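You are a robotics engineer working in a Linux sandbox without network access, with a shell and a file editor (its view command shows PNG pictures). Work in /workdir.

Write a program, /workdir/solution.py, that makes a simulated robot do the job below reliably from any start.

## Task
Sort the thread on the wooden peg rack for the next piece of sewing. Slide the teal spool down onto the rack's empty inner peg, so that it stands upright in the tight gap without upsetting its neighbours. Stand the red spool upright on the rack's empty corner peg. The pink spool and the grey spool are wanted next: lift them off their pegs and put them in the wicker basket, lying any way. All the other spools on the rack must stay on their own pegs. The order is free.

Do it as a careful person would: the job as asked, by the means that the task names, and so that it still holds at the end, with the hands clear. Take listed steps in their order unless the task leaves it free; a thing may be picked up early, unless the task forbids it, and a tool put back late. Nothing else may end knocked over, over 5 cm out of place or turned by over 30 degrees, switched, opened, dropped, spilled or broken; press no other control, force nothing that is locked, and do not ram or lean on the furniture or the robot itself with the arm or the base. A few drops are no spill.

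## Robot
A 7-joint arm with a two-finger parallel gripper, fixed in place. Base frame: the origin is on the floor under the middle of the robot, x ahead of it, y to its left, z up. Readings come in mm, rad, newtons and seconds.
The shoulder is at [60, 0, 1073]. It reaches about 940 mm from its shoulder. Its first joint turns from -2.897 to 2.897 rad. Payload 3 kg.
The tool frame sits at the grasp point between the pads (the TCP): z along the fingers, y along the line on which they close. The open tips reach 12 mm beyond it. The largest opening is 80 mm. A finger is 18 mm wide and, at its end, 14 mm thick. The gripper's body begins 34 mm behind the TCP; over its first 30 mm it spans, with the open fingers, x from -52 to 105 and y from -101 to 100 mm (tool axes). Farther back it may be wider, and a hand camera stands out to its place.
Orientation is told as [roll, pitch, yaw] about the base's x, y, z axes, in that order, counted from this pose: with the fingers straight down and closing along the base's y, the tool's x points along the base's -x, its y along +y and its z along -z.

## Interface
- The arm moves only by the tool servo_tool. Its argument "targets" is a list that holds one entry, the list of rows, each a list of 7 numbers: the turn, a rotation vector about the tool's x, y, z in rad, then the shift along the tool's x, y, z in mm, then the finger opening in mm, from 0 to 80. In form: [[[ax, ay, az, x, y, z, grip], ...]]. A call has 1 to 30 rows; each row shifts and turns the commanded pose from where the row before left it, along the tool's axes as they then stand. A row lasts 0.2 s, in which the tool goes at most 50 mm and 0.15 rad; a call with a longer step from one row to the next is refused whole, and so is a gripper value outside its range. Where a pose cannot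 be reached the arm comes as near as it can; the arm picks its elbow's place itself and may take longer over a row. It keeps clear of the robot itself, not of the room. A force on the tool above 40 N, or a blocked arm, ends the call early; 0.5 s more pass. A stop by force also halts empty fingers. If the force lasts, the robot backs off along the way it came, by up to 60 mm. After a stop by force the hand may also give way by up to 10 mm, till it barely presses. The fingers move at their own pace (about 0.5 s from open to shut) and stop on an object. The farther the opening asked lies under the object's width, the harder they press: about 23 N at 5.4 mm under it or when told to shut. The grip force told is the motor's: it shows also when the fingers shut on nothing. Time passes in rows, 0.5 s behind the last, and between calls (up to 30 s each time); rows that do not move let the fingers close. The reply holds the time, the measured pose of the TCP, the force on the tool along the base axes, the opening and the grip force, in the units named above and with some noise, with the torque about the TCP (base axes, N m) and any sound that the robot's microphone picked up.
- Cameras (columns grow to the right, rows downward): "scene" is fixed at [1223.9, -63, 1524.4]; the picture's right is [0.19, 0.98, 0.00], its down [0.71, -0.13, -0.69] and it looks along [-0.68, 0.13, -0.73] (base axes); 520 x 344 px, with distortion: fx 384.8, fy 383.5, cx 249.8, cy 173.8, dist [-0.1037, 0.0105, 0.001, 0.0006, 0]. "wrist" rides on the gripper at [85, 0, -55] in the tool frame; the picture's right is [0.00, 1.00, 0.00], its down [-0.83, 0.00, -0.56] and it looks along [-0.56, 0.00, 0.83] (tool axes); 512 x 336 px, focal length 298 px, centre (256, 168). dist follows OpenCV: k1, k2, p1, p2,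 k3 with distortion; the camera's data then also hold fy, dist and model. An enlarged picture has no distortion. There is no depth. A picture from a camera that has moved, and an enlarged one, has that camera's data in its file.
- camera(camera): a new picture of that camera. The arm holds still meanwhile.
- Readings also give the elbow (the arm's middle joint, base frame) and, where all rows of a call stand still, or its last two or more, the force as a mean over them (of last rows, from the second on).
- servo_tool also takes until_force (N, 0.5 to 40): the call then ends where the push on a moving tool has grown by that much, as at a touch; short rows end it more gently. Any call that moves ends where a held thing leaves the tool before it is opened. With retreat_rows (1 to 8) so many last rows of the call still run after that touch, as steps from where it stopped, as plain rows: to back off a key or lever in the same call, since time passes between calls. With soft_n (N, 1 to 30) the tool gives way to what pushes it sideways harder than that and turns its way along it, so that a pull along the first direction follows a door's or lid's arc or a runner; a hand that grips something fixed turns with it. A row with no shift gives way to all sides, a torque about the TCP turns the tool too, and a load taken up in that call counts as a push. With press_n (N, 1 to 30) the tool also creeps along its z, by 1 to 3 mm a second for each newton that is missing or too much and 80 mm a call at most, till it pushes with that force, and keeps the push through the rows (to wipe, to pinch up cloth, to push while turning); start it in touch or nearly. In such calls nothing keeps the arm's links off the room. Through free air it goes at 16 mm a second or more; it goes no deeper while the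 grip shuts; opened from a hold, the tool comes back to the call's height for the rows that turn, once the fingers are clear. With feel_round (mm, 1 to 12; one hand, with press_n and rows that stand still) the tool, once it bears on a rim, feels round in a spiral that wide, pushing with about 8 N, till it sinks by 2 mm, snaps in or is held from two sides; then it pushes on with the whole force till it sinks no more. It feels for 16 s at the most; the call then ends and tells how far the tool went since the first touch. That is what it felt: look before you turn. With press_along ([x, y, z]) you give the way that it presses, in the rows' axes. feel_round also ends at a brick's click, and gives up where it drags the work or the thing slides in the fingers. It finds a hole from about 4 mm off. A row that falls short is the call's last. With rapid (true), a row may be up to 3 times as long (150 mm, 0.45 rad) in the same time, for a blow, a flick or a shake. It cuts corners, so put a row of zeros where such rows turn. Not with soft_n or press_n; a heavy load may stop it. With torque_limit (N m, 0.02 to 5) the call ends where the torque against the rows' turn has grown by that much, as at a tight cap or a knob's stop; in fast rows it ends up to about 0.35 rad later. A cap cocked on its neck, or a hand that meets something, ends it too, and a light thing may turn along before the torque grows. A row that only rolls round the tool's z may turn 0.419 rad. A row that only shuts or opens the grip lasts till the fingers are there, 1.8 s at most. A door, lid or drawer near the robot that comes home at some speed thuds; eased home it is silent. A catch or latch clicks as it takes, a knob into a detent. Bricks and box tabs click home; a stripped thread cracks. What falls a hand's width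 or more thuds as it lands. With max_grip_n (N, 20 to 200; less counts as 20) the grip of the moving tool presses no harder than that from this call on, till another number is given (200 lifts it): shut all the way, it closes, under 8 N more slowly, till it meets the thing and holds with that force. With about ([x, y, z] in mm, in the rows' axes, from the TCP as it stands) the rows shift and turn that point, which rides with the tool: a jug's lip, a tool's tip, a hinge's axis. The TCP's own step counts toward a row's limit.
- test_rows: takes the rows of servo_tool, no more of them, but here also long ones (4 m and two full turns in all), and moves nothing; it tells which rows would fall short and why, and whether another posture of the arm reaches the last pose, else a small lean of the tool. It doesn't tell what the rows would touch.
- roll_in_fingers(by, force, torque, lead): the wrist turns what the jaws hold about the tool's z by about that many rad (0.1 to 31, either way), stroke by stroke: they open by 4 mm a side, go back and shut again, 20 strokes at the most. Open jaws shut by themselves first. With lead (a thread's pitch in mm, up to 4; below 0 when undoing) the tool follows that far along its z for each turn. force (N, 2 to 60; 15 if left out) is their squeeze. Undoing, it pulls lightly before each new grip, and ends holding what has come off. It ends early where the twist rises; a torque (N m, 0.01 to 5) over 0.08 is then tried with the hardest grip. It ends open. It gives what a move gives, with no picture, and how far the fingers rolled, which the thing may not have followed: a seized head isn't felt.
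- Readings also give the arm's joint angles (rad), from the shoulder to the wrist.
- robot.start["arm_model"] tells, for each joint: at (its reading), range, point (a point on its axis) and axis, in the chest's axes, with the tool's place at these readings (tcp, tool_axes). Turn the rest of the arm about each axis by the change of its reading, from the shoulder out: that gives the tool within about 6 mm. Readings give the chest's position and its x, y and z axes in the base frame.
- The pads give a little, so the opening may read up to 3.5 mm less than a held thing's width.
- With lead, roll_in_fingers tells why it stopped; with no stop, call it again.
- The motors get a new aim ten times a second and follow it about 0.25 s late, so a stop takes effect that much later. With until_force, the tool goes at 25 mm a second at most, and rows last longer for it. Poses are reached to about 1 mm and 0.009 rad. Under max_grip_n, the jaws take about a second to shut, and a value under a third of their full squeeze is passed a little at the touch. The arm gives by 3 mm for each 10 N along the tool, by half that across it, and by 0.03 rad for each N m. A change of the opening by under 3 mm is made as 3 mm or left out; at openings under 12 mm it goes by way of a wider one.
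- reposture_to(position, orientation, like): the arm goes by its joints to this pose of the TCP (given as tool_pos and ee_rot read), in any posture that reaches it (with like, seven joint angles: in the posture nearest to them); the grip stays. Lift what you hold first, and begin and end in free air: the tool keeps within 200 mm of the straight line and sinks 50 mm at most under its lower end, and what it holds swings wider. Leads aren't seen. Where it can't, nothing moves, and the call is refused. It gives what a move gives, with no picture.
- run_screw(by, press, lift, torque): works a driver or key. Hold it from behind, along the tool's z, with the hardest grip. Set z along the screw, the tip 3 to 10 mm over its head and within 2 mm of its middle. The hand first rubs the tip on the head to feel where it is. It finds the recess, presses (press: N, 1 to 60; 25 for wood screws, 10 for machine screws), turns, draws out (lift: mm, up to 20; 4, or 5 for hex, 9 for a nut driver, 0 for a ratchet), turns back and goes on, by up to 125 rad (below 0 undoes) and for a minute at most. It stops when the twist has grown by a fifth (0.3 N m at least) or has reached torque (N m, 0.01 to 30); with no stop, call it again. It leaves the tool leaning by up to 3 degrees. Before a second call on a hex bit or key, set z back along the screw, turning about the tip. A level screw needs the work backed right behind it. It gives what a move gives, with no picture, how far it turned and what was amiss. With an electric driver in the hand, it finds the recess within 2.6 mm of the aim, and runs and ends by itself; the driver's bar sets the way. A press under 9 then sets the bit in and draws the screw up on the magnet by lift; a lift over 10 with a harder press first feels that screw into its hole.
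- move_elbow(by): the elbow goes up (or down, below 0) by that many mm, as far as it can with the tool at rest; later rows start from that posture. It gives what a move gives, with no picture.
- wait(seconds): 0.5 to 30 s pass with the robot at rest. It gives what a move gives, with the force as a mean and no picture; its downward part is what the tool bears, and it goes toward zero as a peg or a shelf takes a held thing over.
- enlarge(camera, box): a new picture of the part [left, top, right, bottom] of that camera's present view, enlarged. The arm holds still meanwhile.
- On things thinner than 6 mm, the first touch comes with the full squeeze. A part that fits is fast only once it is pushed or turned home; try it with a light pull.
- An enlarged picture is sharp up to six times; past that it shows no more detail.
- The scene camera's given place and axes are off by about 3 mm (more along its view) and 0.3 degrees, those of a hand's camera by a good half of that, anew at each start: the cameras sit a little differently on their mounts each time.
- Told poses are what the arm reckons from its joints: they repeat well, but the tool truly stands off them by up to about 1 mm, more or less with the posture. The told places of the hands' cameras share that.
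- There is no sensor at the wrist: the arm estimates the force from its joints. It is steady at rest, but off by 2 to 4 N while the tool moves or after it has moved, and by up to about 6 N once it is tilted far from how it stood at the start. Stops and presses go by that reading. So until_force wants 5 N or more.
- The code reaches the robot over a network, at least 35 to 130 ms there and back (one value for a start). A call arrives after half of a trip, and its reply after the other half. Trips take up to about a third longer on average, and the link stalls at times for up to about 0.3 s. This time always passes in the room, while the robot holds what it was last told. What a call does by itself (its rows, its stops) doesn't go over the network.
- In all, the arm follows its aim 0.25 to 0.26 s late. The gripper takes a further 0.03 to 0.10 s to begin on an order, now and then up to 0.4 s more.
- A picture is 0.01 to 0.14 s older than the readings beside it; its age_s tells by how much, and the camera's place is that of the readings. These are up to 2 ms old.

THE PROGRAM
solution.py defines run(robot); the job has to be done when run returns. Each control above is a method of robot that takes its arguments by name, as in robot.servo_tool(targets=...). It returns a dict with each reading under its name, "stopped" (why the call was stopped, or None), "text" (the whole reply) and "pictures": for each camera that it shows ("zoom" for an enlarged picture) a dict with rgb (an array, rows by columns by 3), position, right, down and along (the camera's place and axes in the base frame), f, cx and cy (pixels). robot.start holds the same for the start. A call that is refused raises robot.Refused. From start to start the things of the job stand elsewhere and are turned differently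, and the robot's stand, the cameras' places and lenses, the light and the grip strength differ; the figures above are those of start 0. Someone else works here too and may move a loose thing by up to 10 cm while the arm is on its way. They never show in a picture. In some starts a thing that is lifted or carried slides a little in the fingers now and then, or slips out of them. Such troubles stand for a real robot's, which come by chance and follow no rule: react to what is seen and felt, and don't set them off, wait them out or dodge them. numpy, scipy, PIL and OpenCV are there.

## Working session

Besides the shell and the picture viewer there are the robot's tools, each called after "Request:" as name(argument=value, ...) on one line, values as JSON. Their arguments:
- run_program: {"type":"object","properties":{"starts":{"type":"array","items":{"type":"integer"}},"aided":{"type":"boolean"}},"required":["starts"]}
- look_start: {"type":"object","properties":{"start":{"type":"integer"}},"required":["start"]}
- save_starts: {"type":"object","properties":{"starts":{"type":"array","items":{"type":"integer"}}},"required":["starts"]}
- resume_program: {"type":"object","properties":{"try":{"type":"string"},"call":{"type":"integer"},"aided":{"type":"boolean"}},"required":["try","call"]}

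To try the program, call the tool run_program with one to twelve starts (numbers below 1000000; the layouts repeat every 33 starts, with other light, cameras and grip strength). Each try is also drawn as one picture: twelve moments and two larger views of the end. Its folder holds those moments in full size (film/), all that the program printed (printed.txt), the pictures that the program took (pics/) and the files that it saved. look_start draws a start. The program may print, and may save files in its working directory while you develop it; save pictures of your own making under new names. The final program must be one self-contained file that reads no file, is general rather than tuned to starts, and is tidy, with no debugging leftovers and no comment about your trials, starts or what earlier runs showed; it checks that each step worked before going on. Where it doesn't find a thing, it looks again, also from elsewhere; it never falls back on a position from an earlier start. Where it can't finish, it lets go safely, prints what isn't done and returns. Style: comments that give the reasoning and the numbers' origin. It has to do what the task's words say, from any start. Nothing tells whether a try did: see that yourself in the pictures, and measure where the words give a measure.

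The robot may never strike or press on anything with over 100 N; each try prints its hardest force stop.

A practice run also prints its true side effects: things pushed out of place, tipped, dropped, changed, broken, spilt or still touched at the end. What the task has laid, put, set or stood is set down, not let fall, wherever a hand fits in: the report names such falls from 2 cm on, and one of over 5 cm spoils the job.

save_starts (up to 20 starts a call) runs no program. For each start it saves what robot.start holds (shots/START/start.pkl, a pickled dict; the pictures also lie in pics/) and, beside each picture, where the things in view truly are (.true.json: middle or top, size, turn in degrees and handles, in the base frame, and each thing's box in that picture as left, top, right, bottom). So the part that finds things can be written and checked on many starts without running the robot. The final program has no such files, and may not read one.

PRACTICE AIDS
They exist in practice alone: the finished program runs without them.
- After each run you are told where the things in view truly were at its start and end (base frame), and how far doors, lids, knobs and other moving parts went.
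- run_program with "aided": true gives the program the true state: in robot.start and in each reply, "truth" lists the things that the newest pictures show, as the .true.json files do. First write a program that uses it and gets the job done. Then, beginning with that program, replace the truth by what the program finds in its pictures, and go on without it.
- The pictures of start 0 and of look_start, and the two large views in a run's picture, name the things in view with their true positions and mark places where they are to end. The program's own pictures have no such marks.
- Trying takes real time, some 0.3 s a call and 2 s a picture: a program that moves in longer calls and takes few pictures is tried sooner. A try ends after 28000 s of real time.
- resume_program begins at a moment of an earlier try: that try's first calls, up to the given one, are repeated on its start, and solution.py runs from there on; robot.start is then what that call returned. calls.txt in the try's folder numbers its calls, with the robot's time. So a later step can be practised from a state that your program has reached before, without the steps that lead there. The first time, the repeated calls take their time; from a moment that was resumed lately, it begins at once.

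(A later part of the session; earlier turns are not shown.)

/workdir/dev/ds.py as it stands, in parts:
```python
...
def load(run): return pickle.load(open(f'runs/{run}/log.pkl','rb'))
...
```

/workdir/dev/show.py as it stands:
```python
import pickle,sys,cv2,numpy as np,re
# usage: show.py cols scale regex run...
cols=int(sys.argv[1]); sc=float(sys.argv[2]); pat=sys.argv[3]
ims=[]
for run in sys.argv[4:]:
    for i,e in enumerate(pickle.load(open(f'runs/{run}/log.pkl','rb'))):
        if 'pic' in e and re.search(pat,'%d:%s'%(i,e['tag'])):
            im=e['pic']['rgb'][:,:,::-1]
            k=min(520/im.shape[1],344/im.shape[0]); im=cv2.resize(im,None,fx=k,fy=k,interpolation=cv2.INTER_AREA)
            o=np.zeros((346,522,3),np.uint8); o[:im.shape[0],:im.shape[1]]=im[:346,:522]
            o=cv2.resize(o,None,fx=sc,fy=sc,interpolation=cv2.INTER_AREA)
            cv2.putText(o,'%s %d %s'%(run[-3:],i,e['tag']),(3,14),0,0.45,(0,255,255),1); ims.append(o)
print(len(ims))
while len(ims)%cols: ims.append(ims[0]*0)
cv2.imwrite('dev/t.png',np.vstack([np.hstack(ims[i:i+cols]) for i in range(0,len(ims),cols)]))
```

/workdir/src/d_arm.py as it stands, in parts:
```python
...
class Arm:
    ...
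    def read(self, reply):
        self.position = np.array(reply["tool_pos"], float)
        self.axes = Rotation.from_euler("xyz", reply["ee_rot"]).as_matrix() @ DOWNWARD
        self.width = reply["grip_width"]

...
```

```bash
cd /workdir; sed -n '/#29 PIC/,/#91 PIC/p' runs/012_start3/notes.txt | cut -c1-200 | head -75; cat dev/ds.py; python3 - <<'P'
import pickle
L=pickle.load(open('runs/012_start3/log.pkl','rb'))
print(L[15]['truth'][:3])
P
```

```text
  #29 PIC 13 sort/move_spool/pick/recheck/look
recheck teal -> None 
  #30 mv sort/move_spool/pick/travel/follow/send 38.3 [426.4, 415.1, 817.9] F [0.5, 0.8, -0.2] g 49.9 0.1 
  #31 PIC 14 sort/move_spool/pick/recheck/look
recheck teal -> None 
  #32 mv sort/move_spool/pick/shift/send 39.2 [426.1, 414.7, 817.6] F [0.8, 0.5, -0.6] g 49.9 0.1 
  #33 mv ort/move_spool/pick/feel_down/shift/send 41.0 [426.3, 414.7, 794.0] F [0.6, 1.4, 0.6] g 49.9 0.1 
  #34 mv sort/move_spool/pick/jaws/send 42.5 [426.3, 414.7, 794.0] F [0.7, 1.1, 0.3] g 23.2 21.8 
pick teal -> None 
  #36 mv /move_spool/put_on_peg/carry/follow/send 47.5 [429.7, 517.2, 875.8] F [0.2, 0.0, -1.1] g 23.2 22.5 
  #37 PIC 15 sort/move_spool/put_on_peg/carry/read_hand/look
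    fit (S([428.2 516.1 854.2] [0.002, 0.008, 1.0]), 0.71)
read_hand teal S([ 0.2  0.  20. ] [0.0, -0.0, -1.0]) -> S([-1.8 -0.1 21.6] [0.005, -0.005, -1.0]) 
carry teal arr(10, 5) -> None 
  #38 PIC 16 sort/move_spool/put_on_peg/look
refit_rack [410.18, 540.39, 0.0] -> [409.81, 540.58, 0.0] 
  #39 mv sort/move_spool/put_on_peg/shift/send 49.3 [431.3, 518.7, 853.1] F [-0.2, 0.7, -1.5] g 23.2 21.9 
  #40 mv ve_spool/put_on_peg/feel_down/shift/send 50.6 [431.2, 519.2, 845.5] F [1.3, 1.5, 0.2] g 23.2 22.2 stopped in row 4: the force on the tool changed by as much as was aske
  #42 mv /move_spool/put_on_peg/carry/follow/send 53.2 [431.6, 518.2, 877.5] F [0.1, 0.0, -1.4] g 23.2 22.0 
  #43 PIC 17 sort/move_spool/put_on_peg/carry/read_hand/look
    fit (S([430.  517.1 856. ] [0.01, 0.017, 1.0]), 0.71)
read_hand teal S([-1.8 -0.1 21.6] [0.005, -0.005, -1.0]) -> S([-2.1 -0.1 21.5] [0.026, -0.007, -1.0]) 
carry teal arr(10, 5) -> None 
  #44 PIC 18 sort/move_spool/put_on_peg/look
refit_rack [409.81, 540.58, 0.0] -> [409.9, 540.54, 0.0] 
  #45 mv sort/move_spool/put_on_peg/shift/send 55.2 [430.4, 520.5, 852.7] F [0.7, 0.1, 0.0] g 23.2 22.0 
  #46 mv sort/move_spool/put_on_peg/shift/send 56.0 [432.1, 520.4, 852.8] F [0.8, 1.2, -0.1] g 23.2 22.4 
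  #47 mv sort/move_spool/put_on_peg/shift/send 56.8 [429.9, 519.9, 852.2] F [1.2, 0.9, -0.1] g 23.2 22.3 
  #48 mv sort/move_spool/put_on_peg/shift/send 57.6 [431.5, 519.9, 852.4] F [0.1, 1.4, -1.5] g 23.2 22.1 
  #49 mv ve_spool/put_on_peg/feel_down/shift/send 59.0 [431.7, 519.9, 845.6] F [1.3, 0.9, -0.7] g 23.2 22.0 stopped in row 4: the force on the tool changed by as much as was aske
  #51 mv /move_spool/put_on_peg/carry/follow/send 61.6 [430.8, 518.3, 878.1] F [-0.1, 0.2, -1.5] g 23.2 22.3 
  #52 PIC 19 sort/move_spool/put_on_peg/carry/read_hand/look
    fit (S([429.5 517.2 856.2] [0.004, 0.02, 1.0]), 0.70)
read_hand teal S([-2.1 -0.1 21.5] [0.026, -0.007, -1.0]) -> S([-2.2 -0.  21.8] [0.04, -0.011, -0.999]) 
carry teal arr(10, 5) -> None 
  #53 PIC 20 sort/move_spool/put_on_peg/look
refit_rack [409.9, 540.54, 0.0] -> [410.02, 540.56, 0.0] 
  #54 mv sort/move_spool/put_on_peg/shift/send 63.6 [431.3, 518.5, 852.9] F [0.4, 1.0, -0.7] g 23.2 21.9 
  #55 mv sort/move_spool/put_on_peg/shift/send 64.4 [431.7, 517.7, 852.3] F [0.7, 2.4, -1.4] g 23.2 21.4 
  #56 mv ve_spool/put_on_peg/feel_down/shift/send 65.8 [431.9, 517.7, 845.2] F [1.0, -0.3, -0.9] g 23.2 22.0 stopped in row 4: the force on the tool changed by as much as was aske
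  #58 mv /move_spool/put_on_peg/carry/follow/send 68.4 [431.0, 518.3, 878.0] F [1.1, 1.1, -3.5] g 23.2 22.4 
  #59 PIC 21 sort/move_spool/put_on_peg/carry/read_hand/look
    fit (S([429.  517.1 856.5] [0.016, 0.034, 0.999]), 0.67)
read_hand teal S([-2.2 -0.  21.8] [0.04, -0.011, -0.999]) -> S([-3.2 -0.4 21.4] [0.076, -0.013, -0.997]) 
carry teal arr(10, 5) -> None 
  #60 PIC 22 sort/move_spool/put_on_peg/look
refit_rack [410.02, 540.56, 0.0] -> [409.82, 540.6, 0.0] 
  #61 mv sort/move_spool/put_on_peg/shift/send 70.3 [432.7, 520.5, 853.1] F [1.3, 1.3, -0.2] g 23.2 22.3 
  #62 mv ve_spool/put_on_peg/feel_down/shift/send 71.7 [432.7, 520.9, 845.2] F [0.8, 0.5, 0.3] g 23.2 21.8 stopped in row 4: the force on the tool changed by as much as was aske
  #64 mv /move_spool/put_on_peg/carry/follow/send 74.5 [431.7, 517.5, 877.8] F [0.2, 0.1, -1.9] g 22.0 19.4 
  #65 PIC 23 sort/move_spool/put_on_peg/carry/read_hand/look
    fit (S([430.9 517.8 855.6] [0.07, 0.027, 0.997]), 0.69)
read_hand teal S([-3.2 -0.4 21.4] [0.076, -0.013, -0.997]) -> S([-2.  -0.8 22.1] [0.143, 0.027, -0.989]) 
carry teal arr(10, 5) -> None 
  #66 PIC 24 sort/move_spool/put_on_peg/look
refit_rack [409.82, 540.6, 0.0] -> [410.04, 540.63, 0.0] 
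  #67 mv sort/move_spool/put_on_peg/shift/send 76.5 [431.5, 518.4, 853.6] F [0.5, 0.0, -0.3] g 22.0 19.0 
  #68 mv sort/move_spool/put_on_peg/shift/send 77.3 [431.2, 518.3, 852.5] F [0.5, 0.6, -0.3] g 22.0 19.7 
  #69 mv ve_spool/put_on_peg/feel_down/shift/send 78.7 [431.5, 518.7, 845.4] F [1.0, 1.4, 0.7] g 22.0 18.6 stopped in row 4: the force on the tool changed by as much as was aske
  #71 mv /move_spool/put_on_peg/carry/follow/send 81.3 [429.1, 515.8, 878.2] F [1.8, 0.5, -1.9] g 22.0 19.2 
  #72 PIC 25 sort/move_spool/put_on_peg/carry/read_hand/look
    fit (S([429.2 516.4 856. ] [0.029, 0.013, 0.999]), 0.68)
read_hand teal S([-2.  -0.8 22.1] [0.143, 0.027, -0.989]) -> S([-2.6 -0.4 22. ] [0.173, 0.007, -0.985]) 
carry teal arr(10, 5) -> None 
  #73 PIC 26 sort/move_spool/put_on_peg/look
refit_rack [410.04, 540.63, 0.0] -> [409.97, 540.73, 0.0] 
  #74 mv sort/move_spool/put_on_peg/shift/send 83.3 [431.8, 516.3, 854.0] F [-0.5, 0.2, -1.0] g 22.0 18.9 
  #75 mv ve_spool/put_on_peg/feel_down/shift/send 84.7 [432.3, 516.6, 846.1] F [0.7, 1.1, -1.9] g 22.0 19.5 stopped in row 4: the force on the tool changed by as much as was aske
  #77 mv /move_spool/put_on_peg/carry/follow/send 87.2 [429.3, 516.2, 877.6] F [0.1, 1.2, -1.8] g 22.0 18.9 
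  #78 PIC 27 sort/move_spool/put_on_peg/carry/read_hand/look
    fit (S([429.8 516.9 855.5] [0.01, 0.0, 1.0]), 0.69)
read_hand teal S([-2.6 -0.4 22. ] [0.173, 0.007, -0.985]) -> S([-2.9 -0.2 21.9] [0.176, 0.004, -0.984]) 
carry teal arr(10, 5) -> None 
  #79 PIC 28 sort/move_spool/put_on_peg/look
refit_rack [409.97, 540.73, 0.0] -> [409.76, 540.44, 0.0] 
import pickle,sys,time,glob
exec(open('dev/core.py').read())
np.set_printoptions(precision=1,suppress=True,linewidth=200)
def things(t): return t['things'] if isinstance(t,dict) else (t or [])
def load(run): return pickle.load(open(f'runs/{run}/log.pkl','rb'))
def mkview(e):
    v=View(e['pic'],e['cor']); v.hidden=v.covered(e['p']+finger_points(e['grip'],s)@e['R'].T for s in(-1,1)); return v
def draw(im,v,sp,col):
    ac=np.linalg.svd(sp.axis[None])[2][1:]; a=np.linspace(0,2*np.pi,24); ring=np.c_[np.cos(a),np.sin(a)]@ac*FACE_R
    for k in(-1,1): cv2.polylines(im,[(v.project(sp.centre+k*24*sp.axis+ring)*16).astype(np.int32)],True,col,1,cv2.LINE_AA,4)
def montage(ims,cols,sc):
    ims=[cv2.resize(i,(int(512*sc),int(336*sc)),interpolation=cv2.INTER_AREA) for i in ims]
    while len(ims)%cols: ims.append(ims[0]*0)
    cv2.imwrite('dev/t.png',np.vstack([np.hstack(ims[i:i+cols]) for i in range(0,len(ims),cols)])[:,:,::-1])
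[{'name': 'thread spool', 'centre': [431.0, 517.0, 856.0], 'size': [24.0, 24.0, 48.0], 'yaw': 94.0, 'tilt': 0, 'foot_top_z': [832.0, 880.0]}, {'name': 'thread spool', 'centre': [365.0, 425.0, 774.0], 'size': [24.0, 24.0, 48.0], 'yaw': -13.0, 'tilt': 0, 'foot_top_z': [750.0, 798.0]}, {'name': 'back free rack peg', 'top': [310.0, 563.0, 764.0], 'size': [28.0, 28.0], 'yaw': 0.0}]
```

```bash
cd /workdir; sed -n '/#159 PIC/,$p' runs/012_start3/notes.txt | grep -n -E "SETBACK|read_hand [a-z]|set_down/.*feel|^inspect|feel_down|carry/follow" | cut -c1-190 | head -90
```

```text
4:inspect red [293.59, 448.68, 774.0] -> S([309.1 443.3 774. ] [0.0, 0.0, 1.0]) 
13:  #166 mv ort/move_spool/pick/feel_down/shift/send 184.9 [309.3, 443.0, 794.8] F [2.1, 2.0, -0.3] g 49.9 0.0 
16:  #169 mv /move_spool/put_on_peg/carry/follow/send 192.7 [310.9, 563.3, 877.1] F [2.4, 0.4, -2.2] g 23.2 21.8 
19:read_hand red S([-0.2 -0.  21. ] [-0.003, 0.0, -1.0]) -> S([-2.6 -1.8 22.7] [0.001, 0.019, -1.0]) 
24:  #173 mv ve_spool/put_on_peg/feel_down/shift/send 195.8 [312.0, 560.3, 847.1] F [1.0, 1.1, 1.0] g 22.6 22.0 stopped in row 4: the force on the tool changed by as much as was aske
25:  #175 mv /move_spool/put_on_peg/carry/follow/send 198.3 [311.0, 560.6, 879.4] F [1.0, 0.1, -2.9] g 22.6 21.6 
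28:read_hand red S([-2.6 -1.8 22.7] [0.001, 0.019, -1.0]) -> S([-2.9 -1.6 22.8] [-0.006, 0.01, -1.0]) 
33:  #179 mv ve_spool/put_on_peg/feel_down/shift/send 203.7 [310.7, 562.3, 809.0] F [0.6, 0.8, 0.6] g 22.3 21.8 stopped in row 12: the force on the tool changed by as much as was ask
39:inspect red [309.67, 565.37, 786.18] -> S([311.3 562.9 788. ] [0.0, 0.0, 1.0]) 
44:inspect pink [310.58, 517.61, 788.0] -> S([310.6 517.2 788. ] [0.0, 0.0, 1.0]) 
53:  #194 mv ort/move_spool/pick/feel_down/shift/send 218.6 [309.5, 516.9, 808.3] F [0.9, 1.0, 0.6] g 50.2 0.0 
56:  #197 mv rt/move_spool/set_down/carry/follow/send 226.9 [113.9, 499.6, 892.2] F [1.3, 0.1, 0.2] g 22.0 22.2 
57:  #198 mv rt/move_spool/set_down/carry/follow/send 229.9 [32.6, 528.1, 836.7] F [1.8, -0.7, -0.1] g 22.0 22.1 
60:read_hand pink S([ 0.6  0.  20.3] [-0.005, -0.0, -1.0]) -> S([-16.4   0.3  27.4] [0.156, -0.002, -0.988]) 
62:  #200 mv move_spool/set_down/feel_down/shift/send 232.6 [32.0, 528.4, 802.9] F [1.0, 1.7, 0.0] g 22.0 21.7 
63:set_down SETBACK the pink spool did not come to rest where it should
64:  #202 mv ort/clear_off/set_down/carry/follow/send 240.0 [-171.5, 524.1, 916.4] F [0.5, -0.6, -1.3] g 22.0 22.4 
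65:  #203 mv ort/clear_off/set_down/carry/follow/send 243.4 [-272.5, 550.4, 824.8] F [1.2, 1.2, -2.0] g 22.0 22.2 
68:read_hand pink S([-16.4   0.3  27.4] [0.156, -0.002, -0.988]) -> S([-1.7  1.  21.1] [0.005, -0.001, -1.0]) 
70:  #205 mv /clear_off/set_down/feel_down/shift/send 246.2 [-272.8, 550.3, 795.6] F [1.4, 1.7, 1.4] g 22.0 21.9 stopped in row 10: the force on the tool changed by as much as was ask
82:inspect pink [-272.3, 552.09, 774.51] -> S([-273.5  557.   774. ] [0.0, 0.0, 1.0]) 
91:  #220 mv ort/move_spool/pick/feel_down/shift/send 259.7 [-273.5, 558.2, 794.9] F [1.2, -0.1, -0.4] g 49.9 0.1 
94:  #223 mv rt/move_spool/set_down/carry/follow/send 268.1 [-82.1, 509.6, 907.8] F [0.1, 1.0, -1.1] g 22.0 21.6 
95:  #224 mv rt/move_spool/set_down/carry/follow/send 271.9 [32.8, 530.8, 836.9] F [0.3, 0.2, 0.4] g 22.0 22.0 
98:read_hand pink S([-0.6 -0.  20.7] [-0.002, 0.0, -1.0]) -> S([-23.5   0.2  30.3] [0.249, -0.021, -0.968]) 
100:  #226 mv move_spool/set_down/feel_down/shift/send 274.4 [32.9, 530.1, 806.8] F [2.6, 0.8, 0.2] g 22.0 22.4 
101:set_down SETBACK the pink spool did not come to rest where it should
102:  #228 mv ort/clear_off/set_down/carry/follow/send 281.8 [-169.3, 509.9, 925.6] F [1.9, 1.4, -1.0] g 22.0 22.3 
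103:  #229 mv ort/clear_off/set_down/carry/follow/send 284.9 [-261.0, 526.4, 833.8] F [1.8, 0.9, 0.8] g 0.0 17.2 stopped in row 13: the held thing left the tool; the commanded pose is
104:carry SETBACK the pink spool slipped out of the fingers
105:set_down SETBACK the pink spool slipped out of the fingers
123:inspect pink [-258.37, 509.7, 774.0] -> S([-252.9  566.7  760.9] [-0.114, 0.993, -0.001]) 1.6s
134:  #250 mv ort/move_spool/pick/feel_down/shift/send 309.0 [-250.8, 552.3, 769.1] F [0.7, 0.9, -0.6] g 49.9 0.0 
137:  #253 mv rt/move_spool/set_down/carry/follow/send 317.4 [-257.0, 542.2, 790.6] F [1.0, 1.2, -1.2] g 21.7 22.2 
138:  #254 mv rt/move_spool/set_down/carry/follow/send 318.4 [-257.6, 539.9, 790.4] F [2.1, 0.4, -0.5] g 21.7 22.0 
141:read_hand pink S([-15.8   0.    8.3] [-1.0, -0.0, 0.003]) -> S([-16.7   0.6  12. ] [-0.994, 0.001, 0.111]) 
143:  #256 mv move_spool/set_down/feel_down/shift/send 320.7 [-257.7, 540.3, 770.1] F [1.4, 1.0, 1.1] g 21.7 22.4 stopped in row 6: the force on the tool changed by as much as was aske
162:inspect pink [-254.17, 523.94, 758.13] -> S([-254.2  525.7  761. ] [0.183, -0.983, 0.004]) 
173:  #277 mv ort/move_spool/pick/feel_down/shift/send 346.2 [-252.0, 514.6, 767.0] F [1.4, 1.8, 2.6] g 31.6 0.2 
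176:  #280 mv rt/move_spool/set_down/carry/follow/send 350.9 [-277.0, 496.2, 812.9] F [1.6, 4.5, 0.7] g 21.7 22.1 
179:read_hand pink S([-11.    0.   13.1] [0.869, 0.0, -0.496]) -> S([-11.    0.   13.1] [0.869, 0.0, -0.496]) 
181:  #282 mv move_spool/set_down/feel_down/shift/send 354.4 [-279.3, 496.5, 771.8] F [0.9, 1.6, 0.7] g 21.7 21.7 stopped in row 14: the arm was blocked (forearm on something outside);
201:inspect pink [-287.33, 510.39, 765.96] -> S([-283.9  507.2  761.6] [0.501, -0.866, 0.006]) 
212:  #304 mv ort/move_spool/pick/feel_down/shift/send 384.8 [-277.3, 494.8, 770.8] F [1.1, 2.4, 0.3] g 49.9 0.0 
215:  #307 mv rt/move_spool/set_down/carry/follow/send 391.4 [-295.0, 503.1, 811.4] F [-0.8, -3.4, -4.1] g 21.7 22.1 
218:read_hand pink S([-9.2 -0.  16.2] [0.863, -0.0, -0.505]) -> S([-9.2 -0.  16.2] [0.863, -0.0, -0.505]) 
220:  #309 mv move_spool/set_down/feel_down/shift/send 393.9 [-294.9, 503.0, 788.9] F [-2.7, -3.2, -2.2] g 21.7 21.8 stopped in row 8: the force on the tool changed by as much as was aske
230:inspect pink [-299.59, 494.94, 772.77] -> S([-298.2  495.6  774. ] [0.0, 0.0, 1.0]) 
239:  #322 mv ort/move_spool/pick/feel_down/shift/send 407.5 [-298.3, 496.1, 794.2] F [1.4, 1.1, -2.2] g 49.6 0.0 
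242:  #325 mv rt/move_spool/set_down/carry/follow/send 416.4 [-124.0, 506.8, 915.0] F [-1.2, 0.2, -1.9] g 22.0 21.8 
243:  #326 mv rt/move_spool/set_down/carry/follow/send 421.2 [32.7, 528.9, 836.1] F [-0.2, 0.5, -1.2] g 22.0 22.0 
246:read_hand pink S([ 0.1 -0.  20.2] [0.002, -0.0, -1.0]) -> S([-16.6  -0.3  28.7] [0.226, 0.015, -0.974]) 
248:  #328 mv move_spool/set_down/feel_down/shift/send 423.6 [32.9, 529.2, 805.5] F [1.7, 0.6, 0.5] g 22.0 21.6 
249:set_down SETBACK the pink spool did not come to rest where it should
250:  #330 mv ort/clear_off/set_down/carry/follow/send 431.0 [-164.7, 510.6, 925.3] F [1.3, 2.0, -0.8] g 22.0 22.2 
251:  #331 mv ort/clear_off/set_down/carry/follow/send 434.4 [-270.6, 519.7, 825.6] F [1.9, 0.8, 2.0] g 22.0 21.9 
254:read_hand pink S([-16.6  -0.3  28.7] [0.226, 0.015, -0.974]) -> S([-0.5  0.6 22.1] [0.009, 0.0, -1.0]) 
256:  #333 mv /clear_off/set_down/feel_down/shift/send 437.2 [-270.1, 520.3, 796.5] F [1.4, 0.0, 1.5] g 22.0 21.9 stopped in row 10: the force on the tool changed by as much as was ask
268:inspect pink [-270.14, 524.79, 774.89] -> S([-270.8  532.   774. ] [0.0, 0.0, 1.0]) 
277:  #348 mv ort/move_spool/pick/feel_down/shift/send 450.9 [-271.3, 531.8, 793.3] F [1.2, 1.2, -0.5] g 49.9 0.0 
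280:  #351 mv rt/move_spool/set_down/carry/follow/send 459.3 [-59.6, 506.2, 881.3] F [0.3, 0.9, -1.0] g 22.0 22.5 
281:  #352 mv rt/move_spool/set_down/carry/follow/send 462.5 [32.3, 529.7, 835.1] F [0.1, 0.5, -1.1] g 22.0 21.9 
284:read_hand pink S([ 0.   0.  19.6] [0.001, -0.0, -1.0]) -> S([-21.7   0.   28. ] [0.235, 0.024, -0.972]) 
286:  #354 mv move_spool/set_down/feel_down/shift/send 464.9 [32.5, 529.8, 804.0] F [1.9, 0.2, 0.1] g 22.0 21.9 
287:set_down SETBACK the pink spool did not come to rest where it should
288:  #356 mv ort/clear_off/set_down/carry/follow/send 472.3 [-164.8, 512.3, 926.5] F [2.1, 0.1, 1.2] g 22.0 21.8 
289:  #357 mv ort/clear_off/set_down/carry/follow/send 475.7 [-272.2, 524.2, 826.5] F [3.0, 1.2, 0.5] g 22.0 22.4 
292:read_hand pink S([-21.7   0.   28. ] [0.235, 0.024, -0.972]) -> S([-1.4  0.6 19.9] [0.013, -0.012, -1.0]) 
294:  #359 mv /clear_off/set_down/feel_down/shift/send 478.6 [-272.0, 524.2, 794.5] F [2.4, 1.2, 2.9] g 22.0 21.6 stopped in row 10: the force on the tool changed by as much as was ask
306:inspect pink [-272.07, 527.62, 774.82] -> S([-273.   534.6  774. ] [0.0, 0.0, 1.0]) 
315:  #374 mv ort/move_spool/pick/feel_down/shift/send 492.8 [-273.1, 534.8, 793.4] F [1.7, 2.0, -0.1] g 49.9 0.0 
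318:  #377 mv rt/move_spool/set_down/carry/follow/send 501.6 [-60.7, 505.4, 882.4] F [0.2, -0.4, 0.4] g 22.0 21.8 
319:  #378 mv rt/move_spool/set_down/carry/follow/send 504.8 [32.7, 530.3, 836.8] F [-1.0, 0.9, -1.6] g 22.0 22.0 
322:read_hand pink S([-0.6 -0.  19.7] [-0.002, 0.0, -1.0]) -> S([-25.7   0.1  30.3] [0.235, 0.003, -0.972]) 
324:  #380 mv move_spool/set_down/feel_down/shift/send 507.2 [32.1, 529.7, 806.9] F [1.4, 1.7, 0.1] g 22.0 21.8 
325:set_down SETBACK the pink spool did not come to rest where it should
326:  #382 mv ort/clear_off/set_down/carry/follow/send 514.7 [-158.2, 511.0, 928.2] F [2.9, 1.7, 0.4] g 22.0 22.2 
327:  #383 mv ort/clear_off/set_down/carry/follow/send 518.3 [-272.9, 526.8, 828.7] F [2.1, 2.6, 1.6] g 22.0 22.2 
330:read_hand pink S([-25.7   0.1  30.3] [0.235, 0.003, -0.972]) -> S([-2.2  0.8 20.6] [0.005, -0.016, -1.0]) 
332:  #385 mv /clear_off/set_down/feel_down/shift/send 521.4 [-272.2, 526.4, 795.1] F [2.1, 1.5, 1.3] g 22.0 21.9 stopped in row 11: the force on the tool changed by as much as was ask
344:inspect pink [-271.89, 529.16, 774.56] -> S([-273.1  537.5  774. ] [0.0, 0.0, 1.0]) 
353:  #400 mv ort/move_spool/pick/feel_down/shift/send 535.2 [-272.5, 537.0, 793.2] F [0.1, 2.4, 1.0] g 49.9 0.0 
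356:  #403 mv rt/move_spool/set_down/carry/follow/send 543.7 [-65.5, 504.4, 890.6] F [2.3, 0.6, -0.9] g 22.0 22.3 
357:  #404 mv rt/move_spool/set_down/carry/follow/send 546.8 [32.4, 528.8, 836.4] F [0.8, 0.5, -1.1] g 22.0 21.9 
360:read_hand pink S([ 0.3 -0.  19.2] [0.0, 0.0, -1.0]) -> S([-20.2  -0.1  28.2] [0.202, 0.0, -0.979]) 
362:  #406 mv move_spool/set_down/feel_down/shift/send 549.5 [32.5, 528.8, 804.7] F [0.7, 1.7, -0.6] g 22.0 22.2 
363:set_down SETBACK the pink spool did not come to rest where it should
364:  #408 mv ort/clear_off/set_down/carry/follow/send 557.0 [-164.5, 511.5, 924.5] F [0.0, 1.5, -0.9] g 22.0 22.3 
365:  #409 mv ort/clear_off/set_down/carry/follow/send 560.4 [-272.6, 524.7, 824.9] F [1.9, 0.1, 0.0] g 22.0 21.9 
368:read_hand pink S([-20.2  -0.1  28.2] [0.202, 0.0, -0.979]) -> S([-1.6  0.6 20.2] [0.007, -0.003, -1.0]) 
```

```bash
cd /workdir; grep -E "SETBACK|read_hand [a-z]|^inspect|stopped|print_on" runs/012_start0/notes.txt | grep -v "^put_on_peg SETBACK the . slipped" | cut -c1-170 | awk 'NR<=110' | sed 's/the force on the tool changed by.*//' 
```

```text
print_on_end S([596.7 184.9 772. ] [-0.027, -0.023, 0.999]) 1 -> 0.37 
inspect red [600.0, 189.6, 766.56] -> S([594.9 183.1 774. ] [0.0, 0.0, 1.0]) 
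print_on_end S([ 840.5 -154.6  771.9] [-0.024, -0.023, 0.999]) 1 -> 0.39 
inspect teal [841.63, -155.28, 771.57] -> S([ 838.1 -156.2  774. ] [0.0, 0.0, 1.0]) 
  #37 mv /move_spool/put_on_peg/carry/follow/send 49.6 [834.1, -120.2, 812.8] F [-1.4, -3.3, 0.8] g 0.0 18.2 stopped in row 8: the held thing left the tool; the commanded
carry SETBACK the teal spool slipped out of the fingers
put_on_peg SETBACK the teal spool slipped out of the fingers
print_on_end S([ 838.3 -129.9  772.5] [-0.033, 0.004, 0.999]) 1 -> 0.41 
inspect teal [834.81, -120.32, 774.0] -> S([ 836.5 -129.5  774. ] [0.0, 0.0, 1.0]) 
  #53 mv /move_spool/put_on_peg/carry/follow/send 70.1 [750.4, 46.4, 834.2] F [-0.3, -0.6, 1.8] g 0.0 15.9 stopped in row 30: the held thing left the tool; the commanded 
carry SETBACK the teal spool slipped out of the fingers
put_on_peg SETBACK the teal spool slipped out of the fingers
print_on_end S([750.1  36.2 771.6] [-0.031, -0.002, 1.0]) 1 -> 0.40 
inspect teal [750.86, 46.32, 774.0] -> S([747.7  36.6 774. ] [0.0, 0.0, 1.0]) 
read_hand teal S([ 0.1  0.  20.4] [0.002, 0.0, -1.0]) -> S([-1.5  1.5 21.8] [0.02, -0.006, -1.0]) 
  #74 mv ve_spool/put_on_peg/feel_down/shift/send 93.7 [774.5, 97.4, 846.2] F [-1.1, -1.0, 2.5] g 21.9 23.5 stopped in row 4: 
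read_hand teal S([-1.5  1.5 21.8] [0.02, -0.006, -1.0]) -> S([-0.8  0.9 21.9] [0.02, -0.006, -1.0]) 
  #80 mv ve_spool/put_on_peg/feel_down/shift/send 99.8 [774.8, 98.4, 846.0] F [-1.4, -1.1, 1.7] g 21.9 23.1 stopped in row 4: 
read_hand teal S([-0.8  0.9 21.9] [0.02, -0.006, -1.0]) -> S([-1.2  1.4 22.1] [0.023, -0.005, -1.0]) 
  #86 mv ve_spool/put_on_peg/feel_down/shift/send 106.0 [775.6, 96.7, 846.1] F [-0.9, -1.1, 1.5] g 21.9 22.3 stopped in row 4: 
read_hand teal S([-1.2  1.4 22.1] [0.023, -0.005, -1.0]) -> S([-1.1  1.2 21.6] [0.025, -0.011, -1.0]) 
  #93 mv ve_spool/put_on_peg/feel_down/shift/send 115.1 [777.0, 97.9, 808.2] F [-1.9, -1.8, 1.6] g 21.9 23.1 stopped in row 13: 
inspect teal [777.76, 99.05, 786.61] -> S([775.7  99.8 788. ] [0.0, 0.0, 1.0]) 
print_on_end S([597.5 183.4 771.9] [-0.035, 0.003, 0.999]) 1 -> 0.39 
inspect red [594.87, 183.08, 774.0] -> S([595.  183.6 774. ] [0.0, 0.0, 1.0]) 
read_hand red S([-0.1  0.  20.6] [-0.0, -0.0, -1.0]) -> S([-5.5 -0.2 22.9] [0.005, -0.002, -1.0]) 
  #116 mv ve_spool/put_on_peg/feel_down/shift/send 141.0 [722.8, 211.1, 846.7] F [0.6, -2.1, 1.9] g 21.9 23.0 stopped in row 5: 
read_hand red S([-5.5 -0.2 22.9] [0.005, -0.002, -1.0]) -> S([-3.5 -0.9 21.9] [0.019, -0.001, -1.0]) 
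  #123 mv ve_spool/put_on_peg/feel_down/shift/send 149.3 [725.8, 215.5, 845.1] F [-1.4, -1.2, 0.8] g 21.9 23.3 stopped in row 5: 
read_hand red S([-3.5 -0.9 21.9] [0.019, -0.001, -1.0]) -> S([-5.8 -1.  23.2] [0.007, -0.009, -1.0]) 
  #130 mv ve_spool/put_on_peg/feel_down/shift/send 156.4 [728.1, 213.8, 846.5] F [-0.4, -3.0, 0.5] g 21.9 23.2 stopped in row 4: 
read_hand red S([-5.8 -1.  23.2] [0.007, -0.009, -1.0]) -> S([-3.7 -0.9 22.2] [0.036, -0.004, -0.999]) 
  #136 mv ve_spool/put_on_peg/feel_down/shift/send 162.5 [729.2, 216.0, 846.5] F [-1.0, -2.1, 0.6] g 21.9 23.1 stopped in row 4: 
read_hand red S([-3.7 -0.9 22.2] [0.036, -0.004, -0.999]) -> S([-4.3 -1.2 22.3] [0.033, -0.006, -0.999]) 
  #142 mv ve_spool/put_on_peg/feel_down/shift/send 168.6 [725.3, 214.7, 846.1] F [-2.6, -1.8, 1.2] g 21.9 22.5 stopped in row 4: 
read_hand red S([-4.3 -1.2 22.3] [0.033, -0.006, -0.999]) -> S([-4.  -0.8 22.4] [0.041, -0.006, -0.999]) 
  #150 mv ve_spool/put_on_peg/feel_down/shift/send 176.4 [728.7, 215.1, 846.4] F [-1.3, -2.9, 2.2] g 21.9 23.1 stopped in row 4: 
read_hand red S([-4.  -0.8 22.4] [0.041, -0.006, -0.999]) -> S([-4.3 -1.1 22.6] [0.037, -0.001, -0.999]) 
  #156 mv ve_spool/put_on_peg/feel_down/shift/send 182.5 [726.7, 216.1, 846.4] F [-3.0, -0.7, 2.8] g 21.9 23.0 stopped in row 4: 
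read_hand red S([-4.3 -1.1 22.6] [0.037, -0.001, -0.999]) -> S([-4.4 -0.9 22.7] [0.037, -0.008, -0.999]) 
  #162 mv ve_spool/put_on_peg/feel_down/shift/send 188.7 [726.6, 214.4, 846.3] F [-2.4, -1.1, 0.8] g 21.9 22.8 stopped in row 4: 
put_on_peg SETBACK the red spool did not go onto its peg
read_hand red S([-4.4 -0.9 22.7] [0.037, -0.008, -0.999]) -> S([-3.9 -0.6 22.6] [0.044, -0.007, -0.999]) 
  #166 mv /clear_off/set_down/feel_down/shift/send 195.7 [649.5, 268.7, 794.6] F [0.2, -1.8, 1.5] g 21.9 22.6 stopped in row 7: 
print_on_end S([647.4 269.2 771.6] [0.031, 0.002, 1.0]) 1 -> 0.36 
inspect red [646.57, 269.34, 771.85] -> S([649.9 269.1 774. ] [0.0, 0.0, 1.0]) 
read_hand red S([-0.2 -0.  19.3] [-0.005, 0.0, -1.0]) -> S([-5.8 -0.8 21.4] [-0.003, 0.006, -1.0]) 
  #190 mv ve_spool/put_on_peg/feel_down/shift/send 220.5 [723.0, 210.6, 845.2] F [-1.6, -1.9, 1.1] g 21.9 23.0 stopped in row 4: 
read_hand red S([-5.8 -0.8 21.4] [-0.003, 0.006, -1.0]) -> S([-3.5 -0.6 21.4] [0.005, -0.004, -1.0]) 
  #196 mv ve_spool/put_on_peg/feel_down/shift/send 227.9 [726.4, 216.2, 844.9] F [-1.1, -1.8, 2.1] g 21.9 22.7 stopped in row 4: 
read_hand red S([-3.5 -0.6 21.4] [0.005, -0.004, -1.0]) -> S([-3.4 -1.4 21.3] [0.002, -0.002, -1.0]) 
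  #203 mv ve_spool/put_on_peg/feel_down/shift/send 234.9 [726.1, 214.0, 845.2] F [-0.7, 0.1, 2.4] g 21.9 23.0 stopped in row 4: 
read_hand red S([-3.4 -1.4 21.3] [0.002, -0.002, -1.0]) -> S([-4.2 -1.4 21.8] [0.006, -0.0, -1.0]) 
  #209 mv ve_spool/put_on_peg/feel_down/shift/send 241.4 [728.6, 215.4, 845.2] F [-0.5, 0.5, 0.8] g 21.9 22.9 stopped in row 4: 
read_hand red S([-4.2 -1.4 21.8] [0.006, -0.0, -1.0]) -> S([-4.3 -1.3 21.2] [0.011, 0.006, -1.0]) 
  #216 mv ve_spool/put_on_peg/feel_down/shift/send 248.5 [726.8, 214.6, 845.2] F [-0.9, -1.9, 0.8] g 21.9 22.5 stopped in row 4: 
read_hand red S([-4.3 -1.3 21.2] [0.011, 0.006, -1.0]) -> S([-4.6 -1.4 21.4] [0.011, 0.002, -1.0]) 
  #223 mv ve_spool/put_on_peg/feel_down/shift/send 255.6 [728.3, 213.9, 845.4] F [-1.7, -1.6, 1.1] g 21.9 23.0 stopped in row 4: 
read_hand red S([-4.6 -1.4 21.4] [0.011, 0.002, -1.0]) -> S([-4.3 -1.4 21.6] [0.014, -0.001, -1.0]) 
  #230 mv ve_spool/put_on_peg/feel_down/shift/send 262.5 [728.0, 215.3, 845.2] F [-2.7, -2.7, 2.3] g 21.9 22.5 stopped in row 4: 
read_hand red S([-4.3 -1.4 21.6] [0.014, -0.001, -1.0]) -> S([-4.3 -1.  21.4] [0.018, 0.002, -1.0]) 
  #236 mv ve_spool/put_on_peg/feel_down/shift/send 268.9 [727.6, 212.9, 845.1] F [-1.2, -1.1, 1.3] g 21.9 22.6 stopped in row 5: 
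put_on_peg SETBACK the red spool did not go onto its peg
  #238 mv ort/clear_off/set_down/carry/follow/send 272.9 [668.5, 256.5, 815.2] F [0.0, -1.6, -0.1] g 0.0 18.0 stopped in row 14: the held thing left the tool; the command
carry SETBACK the red spool slipped out of the fingers
set_down SETBACK the red spool slipped out of the fingers
print_on_end S([706.8 279.8 758.2] [-0.913, 0.408, 0.023]) 1 -> 0.02 
print_on_end S([702.7 280.9 758.4] [-0.916, 0.4, 0.021]) -1 -> 0.41 
inspect red [665.06, 258.72, 774.0] -> S([704.7 280.3 760. ] [0.915, -0.404, -0.008]) 
read_hand red S([16.3 -0.   8.2] [1.0, -0.0, 0.008]) -> S([12.2  1.1 22.9] [0.859, -0.007, 0.512]) 
  #265 mv move_spool/set_down/feel_down/shift/send 312.8 [646.7, 255.9, 791.0] F [-1.3, -2.1, 0.5] g 21.7 23.0 stopped in row 3: 
print_on_end S([627.8 256.5 759.5] [1.0, -0.003, -0.008]) 1 -> 0.02 
print_on_end S([631.5 256.8 757.9] [1.0, -0.007, -0.023]) -1 -> 0.40 
inspect red [634.29, 257.07, 768.28] -> S([628.6 256.4 760.4] [-1.0, 0.007, 0.006]) 
  #288 mv ort/move_spool/pick/feel_down/shift/send 347.9 [612.6, 256.4, 785.1] F [0.1, -3.1, 1.3] g 31.7 0.1 stopped in row 4: 
pick SETBACK the hand met something on its way to the red spool
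print_on_end S([627.8 256.1 759.3] [1.0, -0.003, -0.011]) 1 -> 0.02 
print_on_end S([631.5 256.9 757.9] [1.0, -0.005, -0.024]) -1 -> 0.38 
inspect red [629.19, 257.31, 760.38] -> S([629.1 256.5 760.4] [-1.0, 0.006, 0.001]) 
  #310 mv ort/move_spool/pick/feel_down/shift/send 379.5 [613.8, 256.9, 782.2] F [1.4, -2.6, 1.8] g 49.7 0.1 stopped in row 5: 
pick SETBACK the hand met something on its way to the red spool
print_on_end S([627.6 255.8 759.5] [1.0, -0.003, -0.01]) 1 -> 0.02 
print_on_end S([631.9 256.9 757.7] [1.0, -0.005, -0.022]) -1 -> 0.38 
inspect red [629.72, 257.32, 760.37] -> S([628.9 256.3 760. ] [-1.0, 0.004, -0.001]) 
  #332 mv ort/move_spool/pick/feel_down/shift/send 410.4 [613.6, 257.1, 782.4] F [0.8, -2.3, 1.9] g 49.7 0.0 stopped in row 5: 
pick SETBACK the hand met something on its way to the red spool
print_on_end S([627.4 256.1 759. ] [1.0, -0.004, -0.012]) 1 -> 0.02 
print_on_end S([631.4 256.9 758. ] [1.0, -0.003, -0.026]) -1 -> 0.38 
inspect red [629.11, 257.24, 760.02] -> S([629.3 256.4 760.5] [-1.0, 0.006, 0.001]) 
  #354 mv ort/move_spool/pick/feel_down/shift/send 441.2 [613.6, 257.4, 784.1] F [-0.3, -3.0, 2.1] g 49.7 0.1 stopped in row 4: 
pick SETBACK the hand met something on its way to the red spool
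print_on_end S([627.5 256.3 759.3] [1.0, -0.004, -0.009]) 1 -> 0.02 
print_on_end S([631.5 256.8 758. ] [1.0, -0.006, -0.024]) -1 -> 0.39 
inspect red [629.05, 257.44, 760.54] -> S([629.  256.3 760.3] [-1.0, 0.005, -0.0]) 
  #376 mv ort/move_spool/pick/feel_down/shift/send 472.7 [614.4, 257.8, 781.7] F [-0.8, -3.4, 1.5] g 49.7 0.1 stopped in row 5: 
pick SETBACK the hand met something on its way to the red spool
print_on_end S([627.9 256.3 759.6] [1.0, -0.002, -0.008]) 1 -> 0.02 
print_on_end S([631.6 256.7 758.1] [1.0, -0.005, -0.026]) -1 -> 0.38 
inspect red [629.51, 257.48, 760.29] -> S([628.3 256.3 759.8] [-1.0, 0.006, 0.005]) 
read_hand red S([ 5.5 -0.  16.7] [-0.699, 0.0, -0.715]) -> S([ 2.8 -0.8 20.6] [-0.665, -0.003, -0.747]) 
  #403 mv move_spool/set_down/feel_down/shift/send 514.7 [603.5, 233.7, 790.9] F [0.5, -1.6, 1.1] g 21.9 23.1 stopped in row 13: 
print_on_end S([598.2 245.1 770.1] [0.015, -0.017, 1.0]) 1 -> 0.37 
inspect red [598.13, 244.86, 774.2] -> S([599.8 242.1 774. ] [0.0, 0.0, 1.0]) 
read_hand red S([ 0.2  0.  20.6] [-0.0, 0.0, -1.0]) -> S([-4.4 -0.7 22.9] [0.003, 0.003, -1.0]) 
  #423 mv ve_spool/put_on_peg/feel_down/shift/send 538.4 [723.6, 212.9, 846.3] F [0.5, -2.4, 0.8] g 21.9 23.1 stopped in row 4: 
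read_hand red S([-4.4 -0.7 22.9] [0.003, 0.003, -1.0]) -> S([-3.4 -1.4 24.6] [-0.006, 0.001, -1.0]) 
  #430 mv ve_spool/put_on_peg/feel_down/shift/send 546.4 [726.0, 215.8, 848.3] F [-1.9, -1.9, 1.3] g 21.9 22.9 stopped in row 4: 
read_hand red S([-3.4 -1.4 24.6] [-0.006, 0.001, -1.0]) -> S([-2.8 -0.9 24.1] [0.01, -0.005, -1.0]) 
  #439 mv ve_spool/put_on_peg/feel_down/shift/send 555.1 [727.6, 213.1, 848.2] F [-1.0, -2.1, 1.5] g 21.9 22.7 stopped in row 4: 
read_hand red S([-2.8 -0.9 24.1] [0.01, -0.005, -1.0]) -> S([-2.8 -0.9 23.9] [0.014, -0.003, -1.0]) 
```

```bash
cd /workdir; grep -E "grey" runs/012_start3/notes.txt | cut -c1-200 | head -20; grep -n "blocked" runs/*/notes.txt | cut -c1-260
```

```text
colours {0: [64, 37, 50], 1: [28, 17, 36], 2: [60, 31, 12], 4: [29, 19, 14], 5: [40, 41, 44], 7: [13, 19, 36], 8: [14, 26, 14], 9: [54, 43, 9], 10: [12, 10, 9], 11: [66, 66, 66]} {0: 'pink', 5: 'grey'
inspect grey [510.58, 518.31, 788.0] -> S([510.3 517.2 788. ] [0.0, 0.0, 1.0]) 
locate grey -> True 
recheck grey -> None 
recheck grey -> None 
pick grey -> None 
carry SETBACK the grey spool slipped out of the fingers
set_down SETBACK the grey spool slipped out of the fingers
spot_spools grey [173.75999450683594, 158.67999267578125, 149.2899932861328] -> ((0.58, S([278.5 474.7 761.6] [-0.795, 0.606, 0.019])), (0.38, S([289.4 478.1 756. ] [0.131, 0.574, 0.808])), (0.27, S([
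inspect grey [280.96, 458.16, 774.0] -> S([279.  474.5 761.6] [-0.802, 0.598, -0.006]) 2.5s
locate grey -> True 2.5s
pick SETBACK the hand does not fit round the grey spool
spot_spools grey [173.75999450683594, 158.67999267578125, 149.2899932861328] -> ((0.64, S([278.4 475.3 760.1] [-0.799, 0.601, -0.006])), (0.28, S([281.9 497.9 786.1] [-0.225, 0.882, -0.413])), (0.28, 
inspect grey [278.96, 474.48, 761.6] -> S([279.2 474.3 761.5] [-0.802, 0.598, -0.013]) 2.3s
locate grey -> True 2.3s
pick SETBACK the hand does not fit round the grey spool
spot_spools grey [173.75999450683594, 158.67999267578125, 149.2899932861328] -> ((0.65, S([278.8 474.9 760.2] [-0.799, 0.602, -0.011])), (0.30, S([305.3 453.  808.2] [0.117, -0.124, 0.985])), (0.28, S
inspect grey [279.17, 474.32, 761.47] -> S([279.4 474.3 761.2] [-0.8, 0.6, -0.016]) 2.2s
locate grey -> True 2.2s
pick SETBACK the hand does not fit round the grey spool
runs/012_start3/notes.txt:409:  #282 mv move_spool/set_down/feel_down/shift/send 354.4 [-279.3, 496.5, 771.8] F [0.9, 1.6, 0.7] g 21.7 21.7 stopped in row 14: the arm was blocked (forearm on something outside);
```

```bash
cd /workdir; ls runs/012_start0 runs/012_start0/film | head -40; python3 - <<'P'
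exec(open('dev/ds.py').read())
for run,pat in (('012_start0','recheck'),('012_start3','recheck')):
    L=load(run)
    for i,e in enumerate(L):
        if 'recheck' in e['tag'] or 'read_hand' in e['tag']:
            x,y,z=e['R'].T; lean=np.degrees(np.arctan2(x[2],-z[2])); hd=np.degrees(np.arctan2(y[0],-y[1]))
            if abs(lean)>15: print(run,i,e['tag'][-30:],e['p'],'head %.0f lean %.0f'%(hd,lean), e['rack'])
P
sed -n '/#280 mv/,/#284/p' runs/012_start3/notes.txt | cut -c1-300; sed -n '/#288 mv/,/#290/p' runs/012_start0/notes.txt | cut -c1-300; grep -n -E "^(281|282|288) " runs/012_start[03]/calls.txt | cut -c1-400
```

```text
runs/012_start0:
bare.png
calls.txt
film
film.png
log.pkl
notes.txt
pics
printed.txt
solution.py

runs/012_start0/film:
00_0s.png
01_26s.png
02_50s.png
03_90s.png
04_130s.png
05_161s.png
06_228s.png
07_285s.png
08_396s.png
09_546s.png
10_606s.png
11_707s.png
012_start0 86 move_spool/pick/recheck/look [613.3 256.2 858.2] head -0 lean 45 [777.6 129.5  -0.8]
012_start0 87 move_spool/pick/recheck/look [612.5 256.8 792.3] head -0 lean 45 [777.6 129.5  -0.8]
012_start0 93 move_spool/pick/recheck/look [613.8 257.5 858.5] head -0 lean 45 [777.6 129.5  -0.8]
012_start0 94 move_spool/pick/recheck/look [613.8 256.1 793. ] head -0 lean 45 [777.6 129.5  -0.8]
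012_start0 100 move_spool/pick/recheck/look [613.1 255.8 858.6] head -0 lean 45 [777.6 129.5  -0.8]
012_start0 101 move_spool/pick/recheck/look [613.6 256.5 791.2] head -0 lean 45 [777.6 129.5  -0.8]
012_start0 107 move_spool/pick/recheck/look [613.3 255.8 857.8] head -0 lean 45 [777.6 129.5  -0.8]
012_start0 108 move_spool/pick/recheck/look [613.5 256.7 792.9] head -0 lean 45 [777.6 129.5  -0.8]
012_start0 114 move_spool/pick/recheck/look [613.6 256.4 858.6] head -0 lean 45 [777.6 129.5  -0.8]
012_start0 115 move_spool/pick/recheck/look [613.2 256.7 791.8] head -0 lean 45 [777.6 129.5  -0.8]
012_start0 121 move_spool/pick/recheck/look [612.1 256.2 858.7] head -1 lean 45 [777.6 129.5  -0.8]
012_start0 122 move_spool/pick/recheck/look [613.8 257.9 791.9] head -1 lean 45 [777.6 129.5  -0.8]
012_start0 123 /set_down/carry/read_hand/look [603.4 233.1 834.3] head -60 lean -44 [777.6 129.5  -0.8]
012_start3 81 move_spool/pick/recheck/look [-251.7  510.6  858.2] head -79 lean -30 [410.5 541.    0. ]
012_start3 82 move_spool/pick/recheck/look [-251.1  510.8  790.7] head -79 lean -30 [410.5 541.    0. ]
012_start3 83 /set_down/carry/read_hand/look [-277.   496.2  812.9] head -60 lean -30 [410.5 541.    0. ]
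012_start3 89 move_spool/pick/recheck/look [-276.4  493.2  860. ] head -60 lean -30 [410.5 541.    0. ]
012_start3 90 move_spool/pick/recheck/look [-276.2  494.5  793.9] head -60 lean -30 [410.5 541.    0. ]
012_start3 91 /set_down/carry/read_hand/look [-295.   503.1  811.4] head -120 lean 60 [410.5 541.    0. ]
012_start3 121 /set_down/carry/read_hand/look [-272.4  524.   830.6] head 100 lean 18 [410.5 541.    0. ]
012_start3 127 /set_down/carry/read_hand/look [-273.   525.8  830.1] head 100 lean 16 [410.5 541.    0. ]
012_start3 145 /set_down/carry/read_hand/look [-271.4  520.4  827.4] head 100 lean 15 [410.5 541.    0. ]
  #280 mv rt/move_spool/set_down/carry/follow/send 350.9 [-277.0, 496.2, 812.9] F [1.6, 4.5, 0.7] g 21.7 22.1 
  #281 PIC 83 sort/move_spool/set_down/carry/read_hand/look
    fit (S([-283.4  509.   813.4] [0.474, -0.803, -0.362]), 0.04)
read_hand pink S([-11.    0.   13.1] [0.869, 0.0, -0.496]) -> S([-11.    0.   13.1] [0.869, 0.0, -0.496]) 
carry pink arr(10, 5) -> None 
  #282 mv move_spool/set_down/feel_down/shift/send 354.4 [-279.3, 496.5, 771.8] F [0.9, 1.6, 0.7] g 21.7 21.7 stopped in row 14: the arm was blocked (forearm on something outside);
  #283 mv ort/move_spool/set_down/let_go/jaws/send 355.2 [-279.5, 496.7, 772.1] F [0.5, 1.3, 0.6] g 31.9 0.1 
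  #284 mv rt/move_spool/set_down/let_go/shift/send 357.2 [-278.9, 496.4, 830.6] F [-0.2, 2.1, -0.8] g 31.9 0.0 
  #288 mv ort/move_spool/pick/feel_down/shift/send 347.9 [612.6, 256.4, 785.1] F [0.1, -3.1, 1.3] g 31.7 0.1 stopped in row 4: the force on the tool changed by as much as was aske
pick SETBACK the hand met something on its way to the red spool
  #289 mv sort/clear_off/jaws/send 348.8 [612.6, 256.4, 785.2] F [0.1, -3.0, 1.0] g 31.7 0.1 
  #290 mv sort/clear_off/shift/send 351.0 [612.2, 256.9, 939.2] F [-0.9, -0.6, 1.8] g 31.7 0.1 
runs/012_start0/calls.txt:281:281 335.9 s test_rows
runs/012_start0/calls.txt:282:282 342.7 s servo_tool
runs/012_start0/calls.txt:288:288 347.9 s servo_tool
runs/012_start3/calls.txt:281:281 351.0 s enlarge
runs/012_start3/calls.txt:282:282 354.4 s servo_tool
runs/012_start3/calls.txt:288:288 360.9 s test_rows
```

View /workdir/runs/012_start3/film.png

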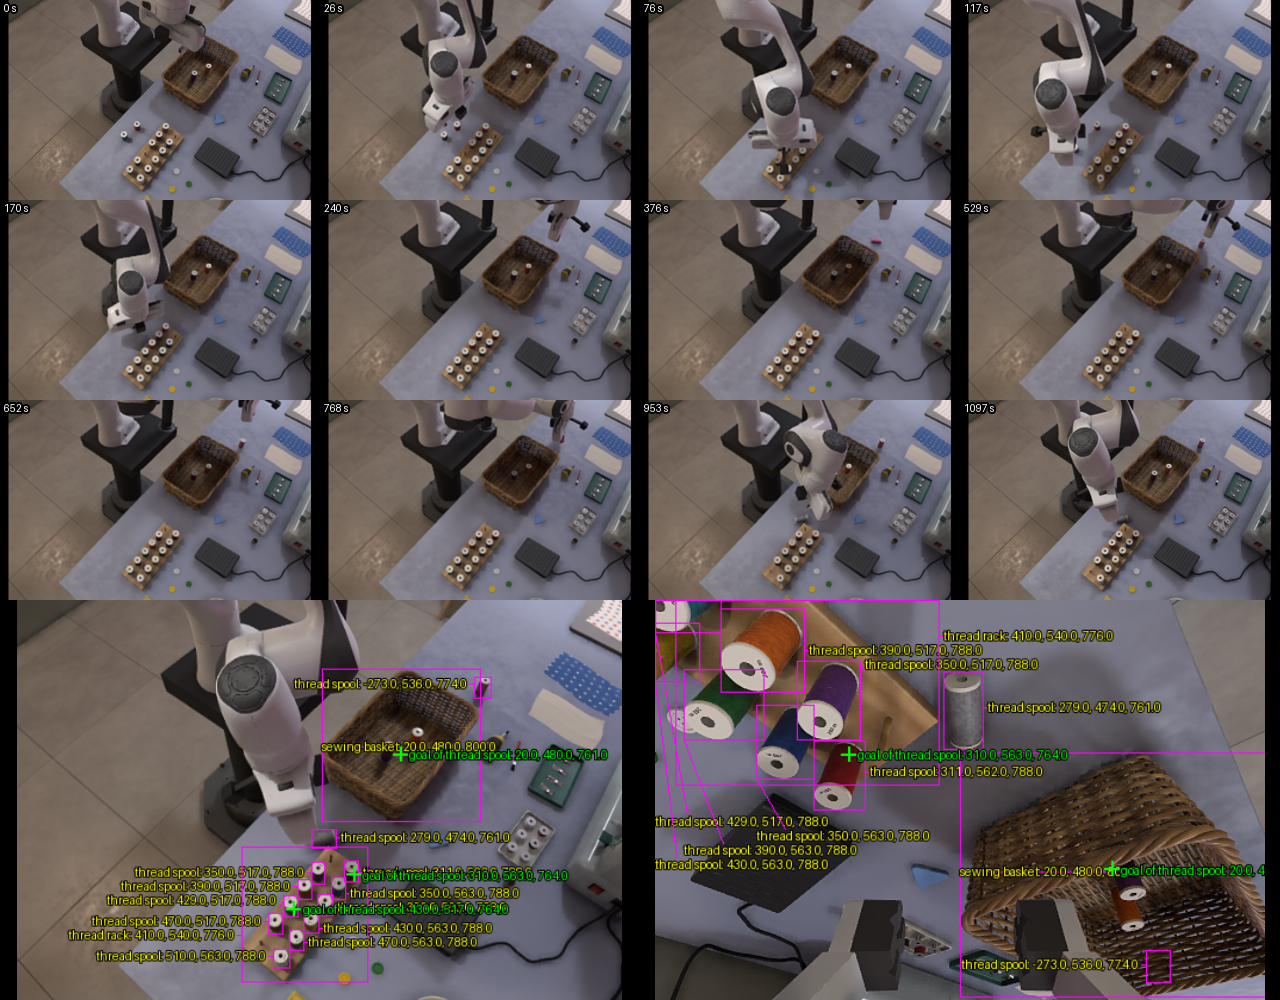

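```bash
cd /workdir; python3 dev/show.py 3 0.8 '^(84|85|86|87|122|123):' 012_start0
```

```text
6
```

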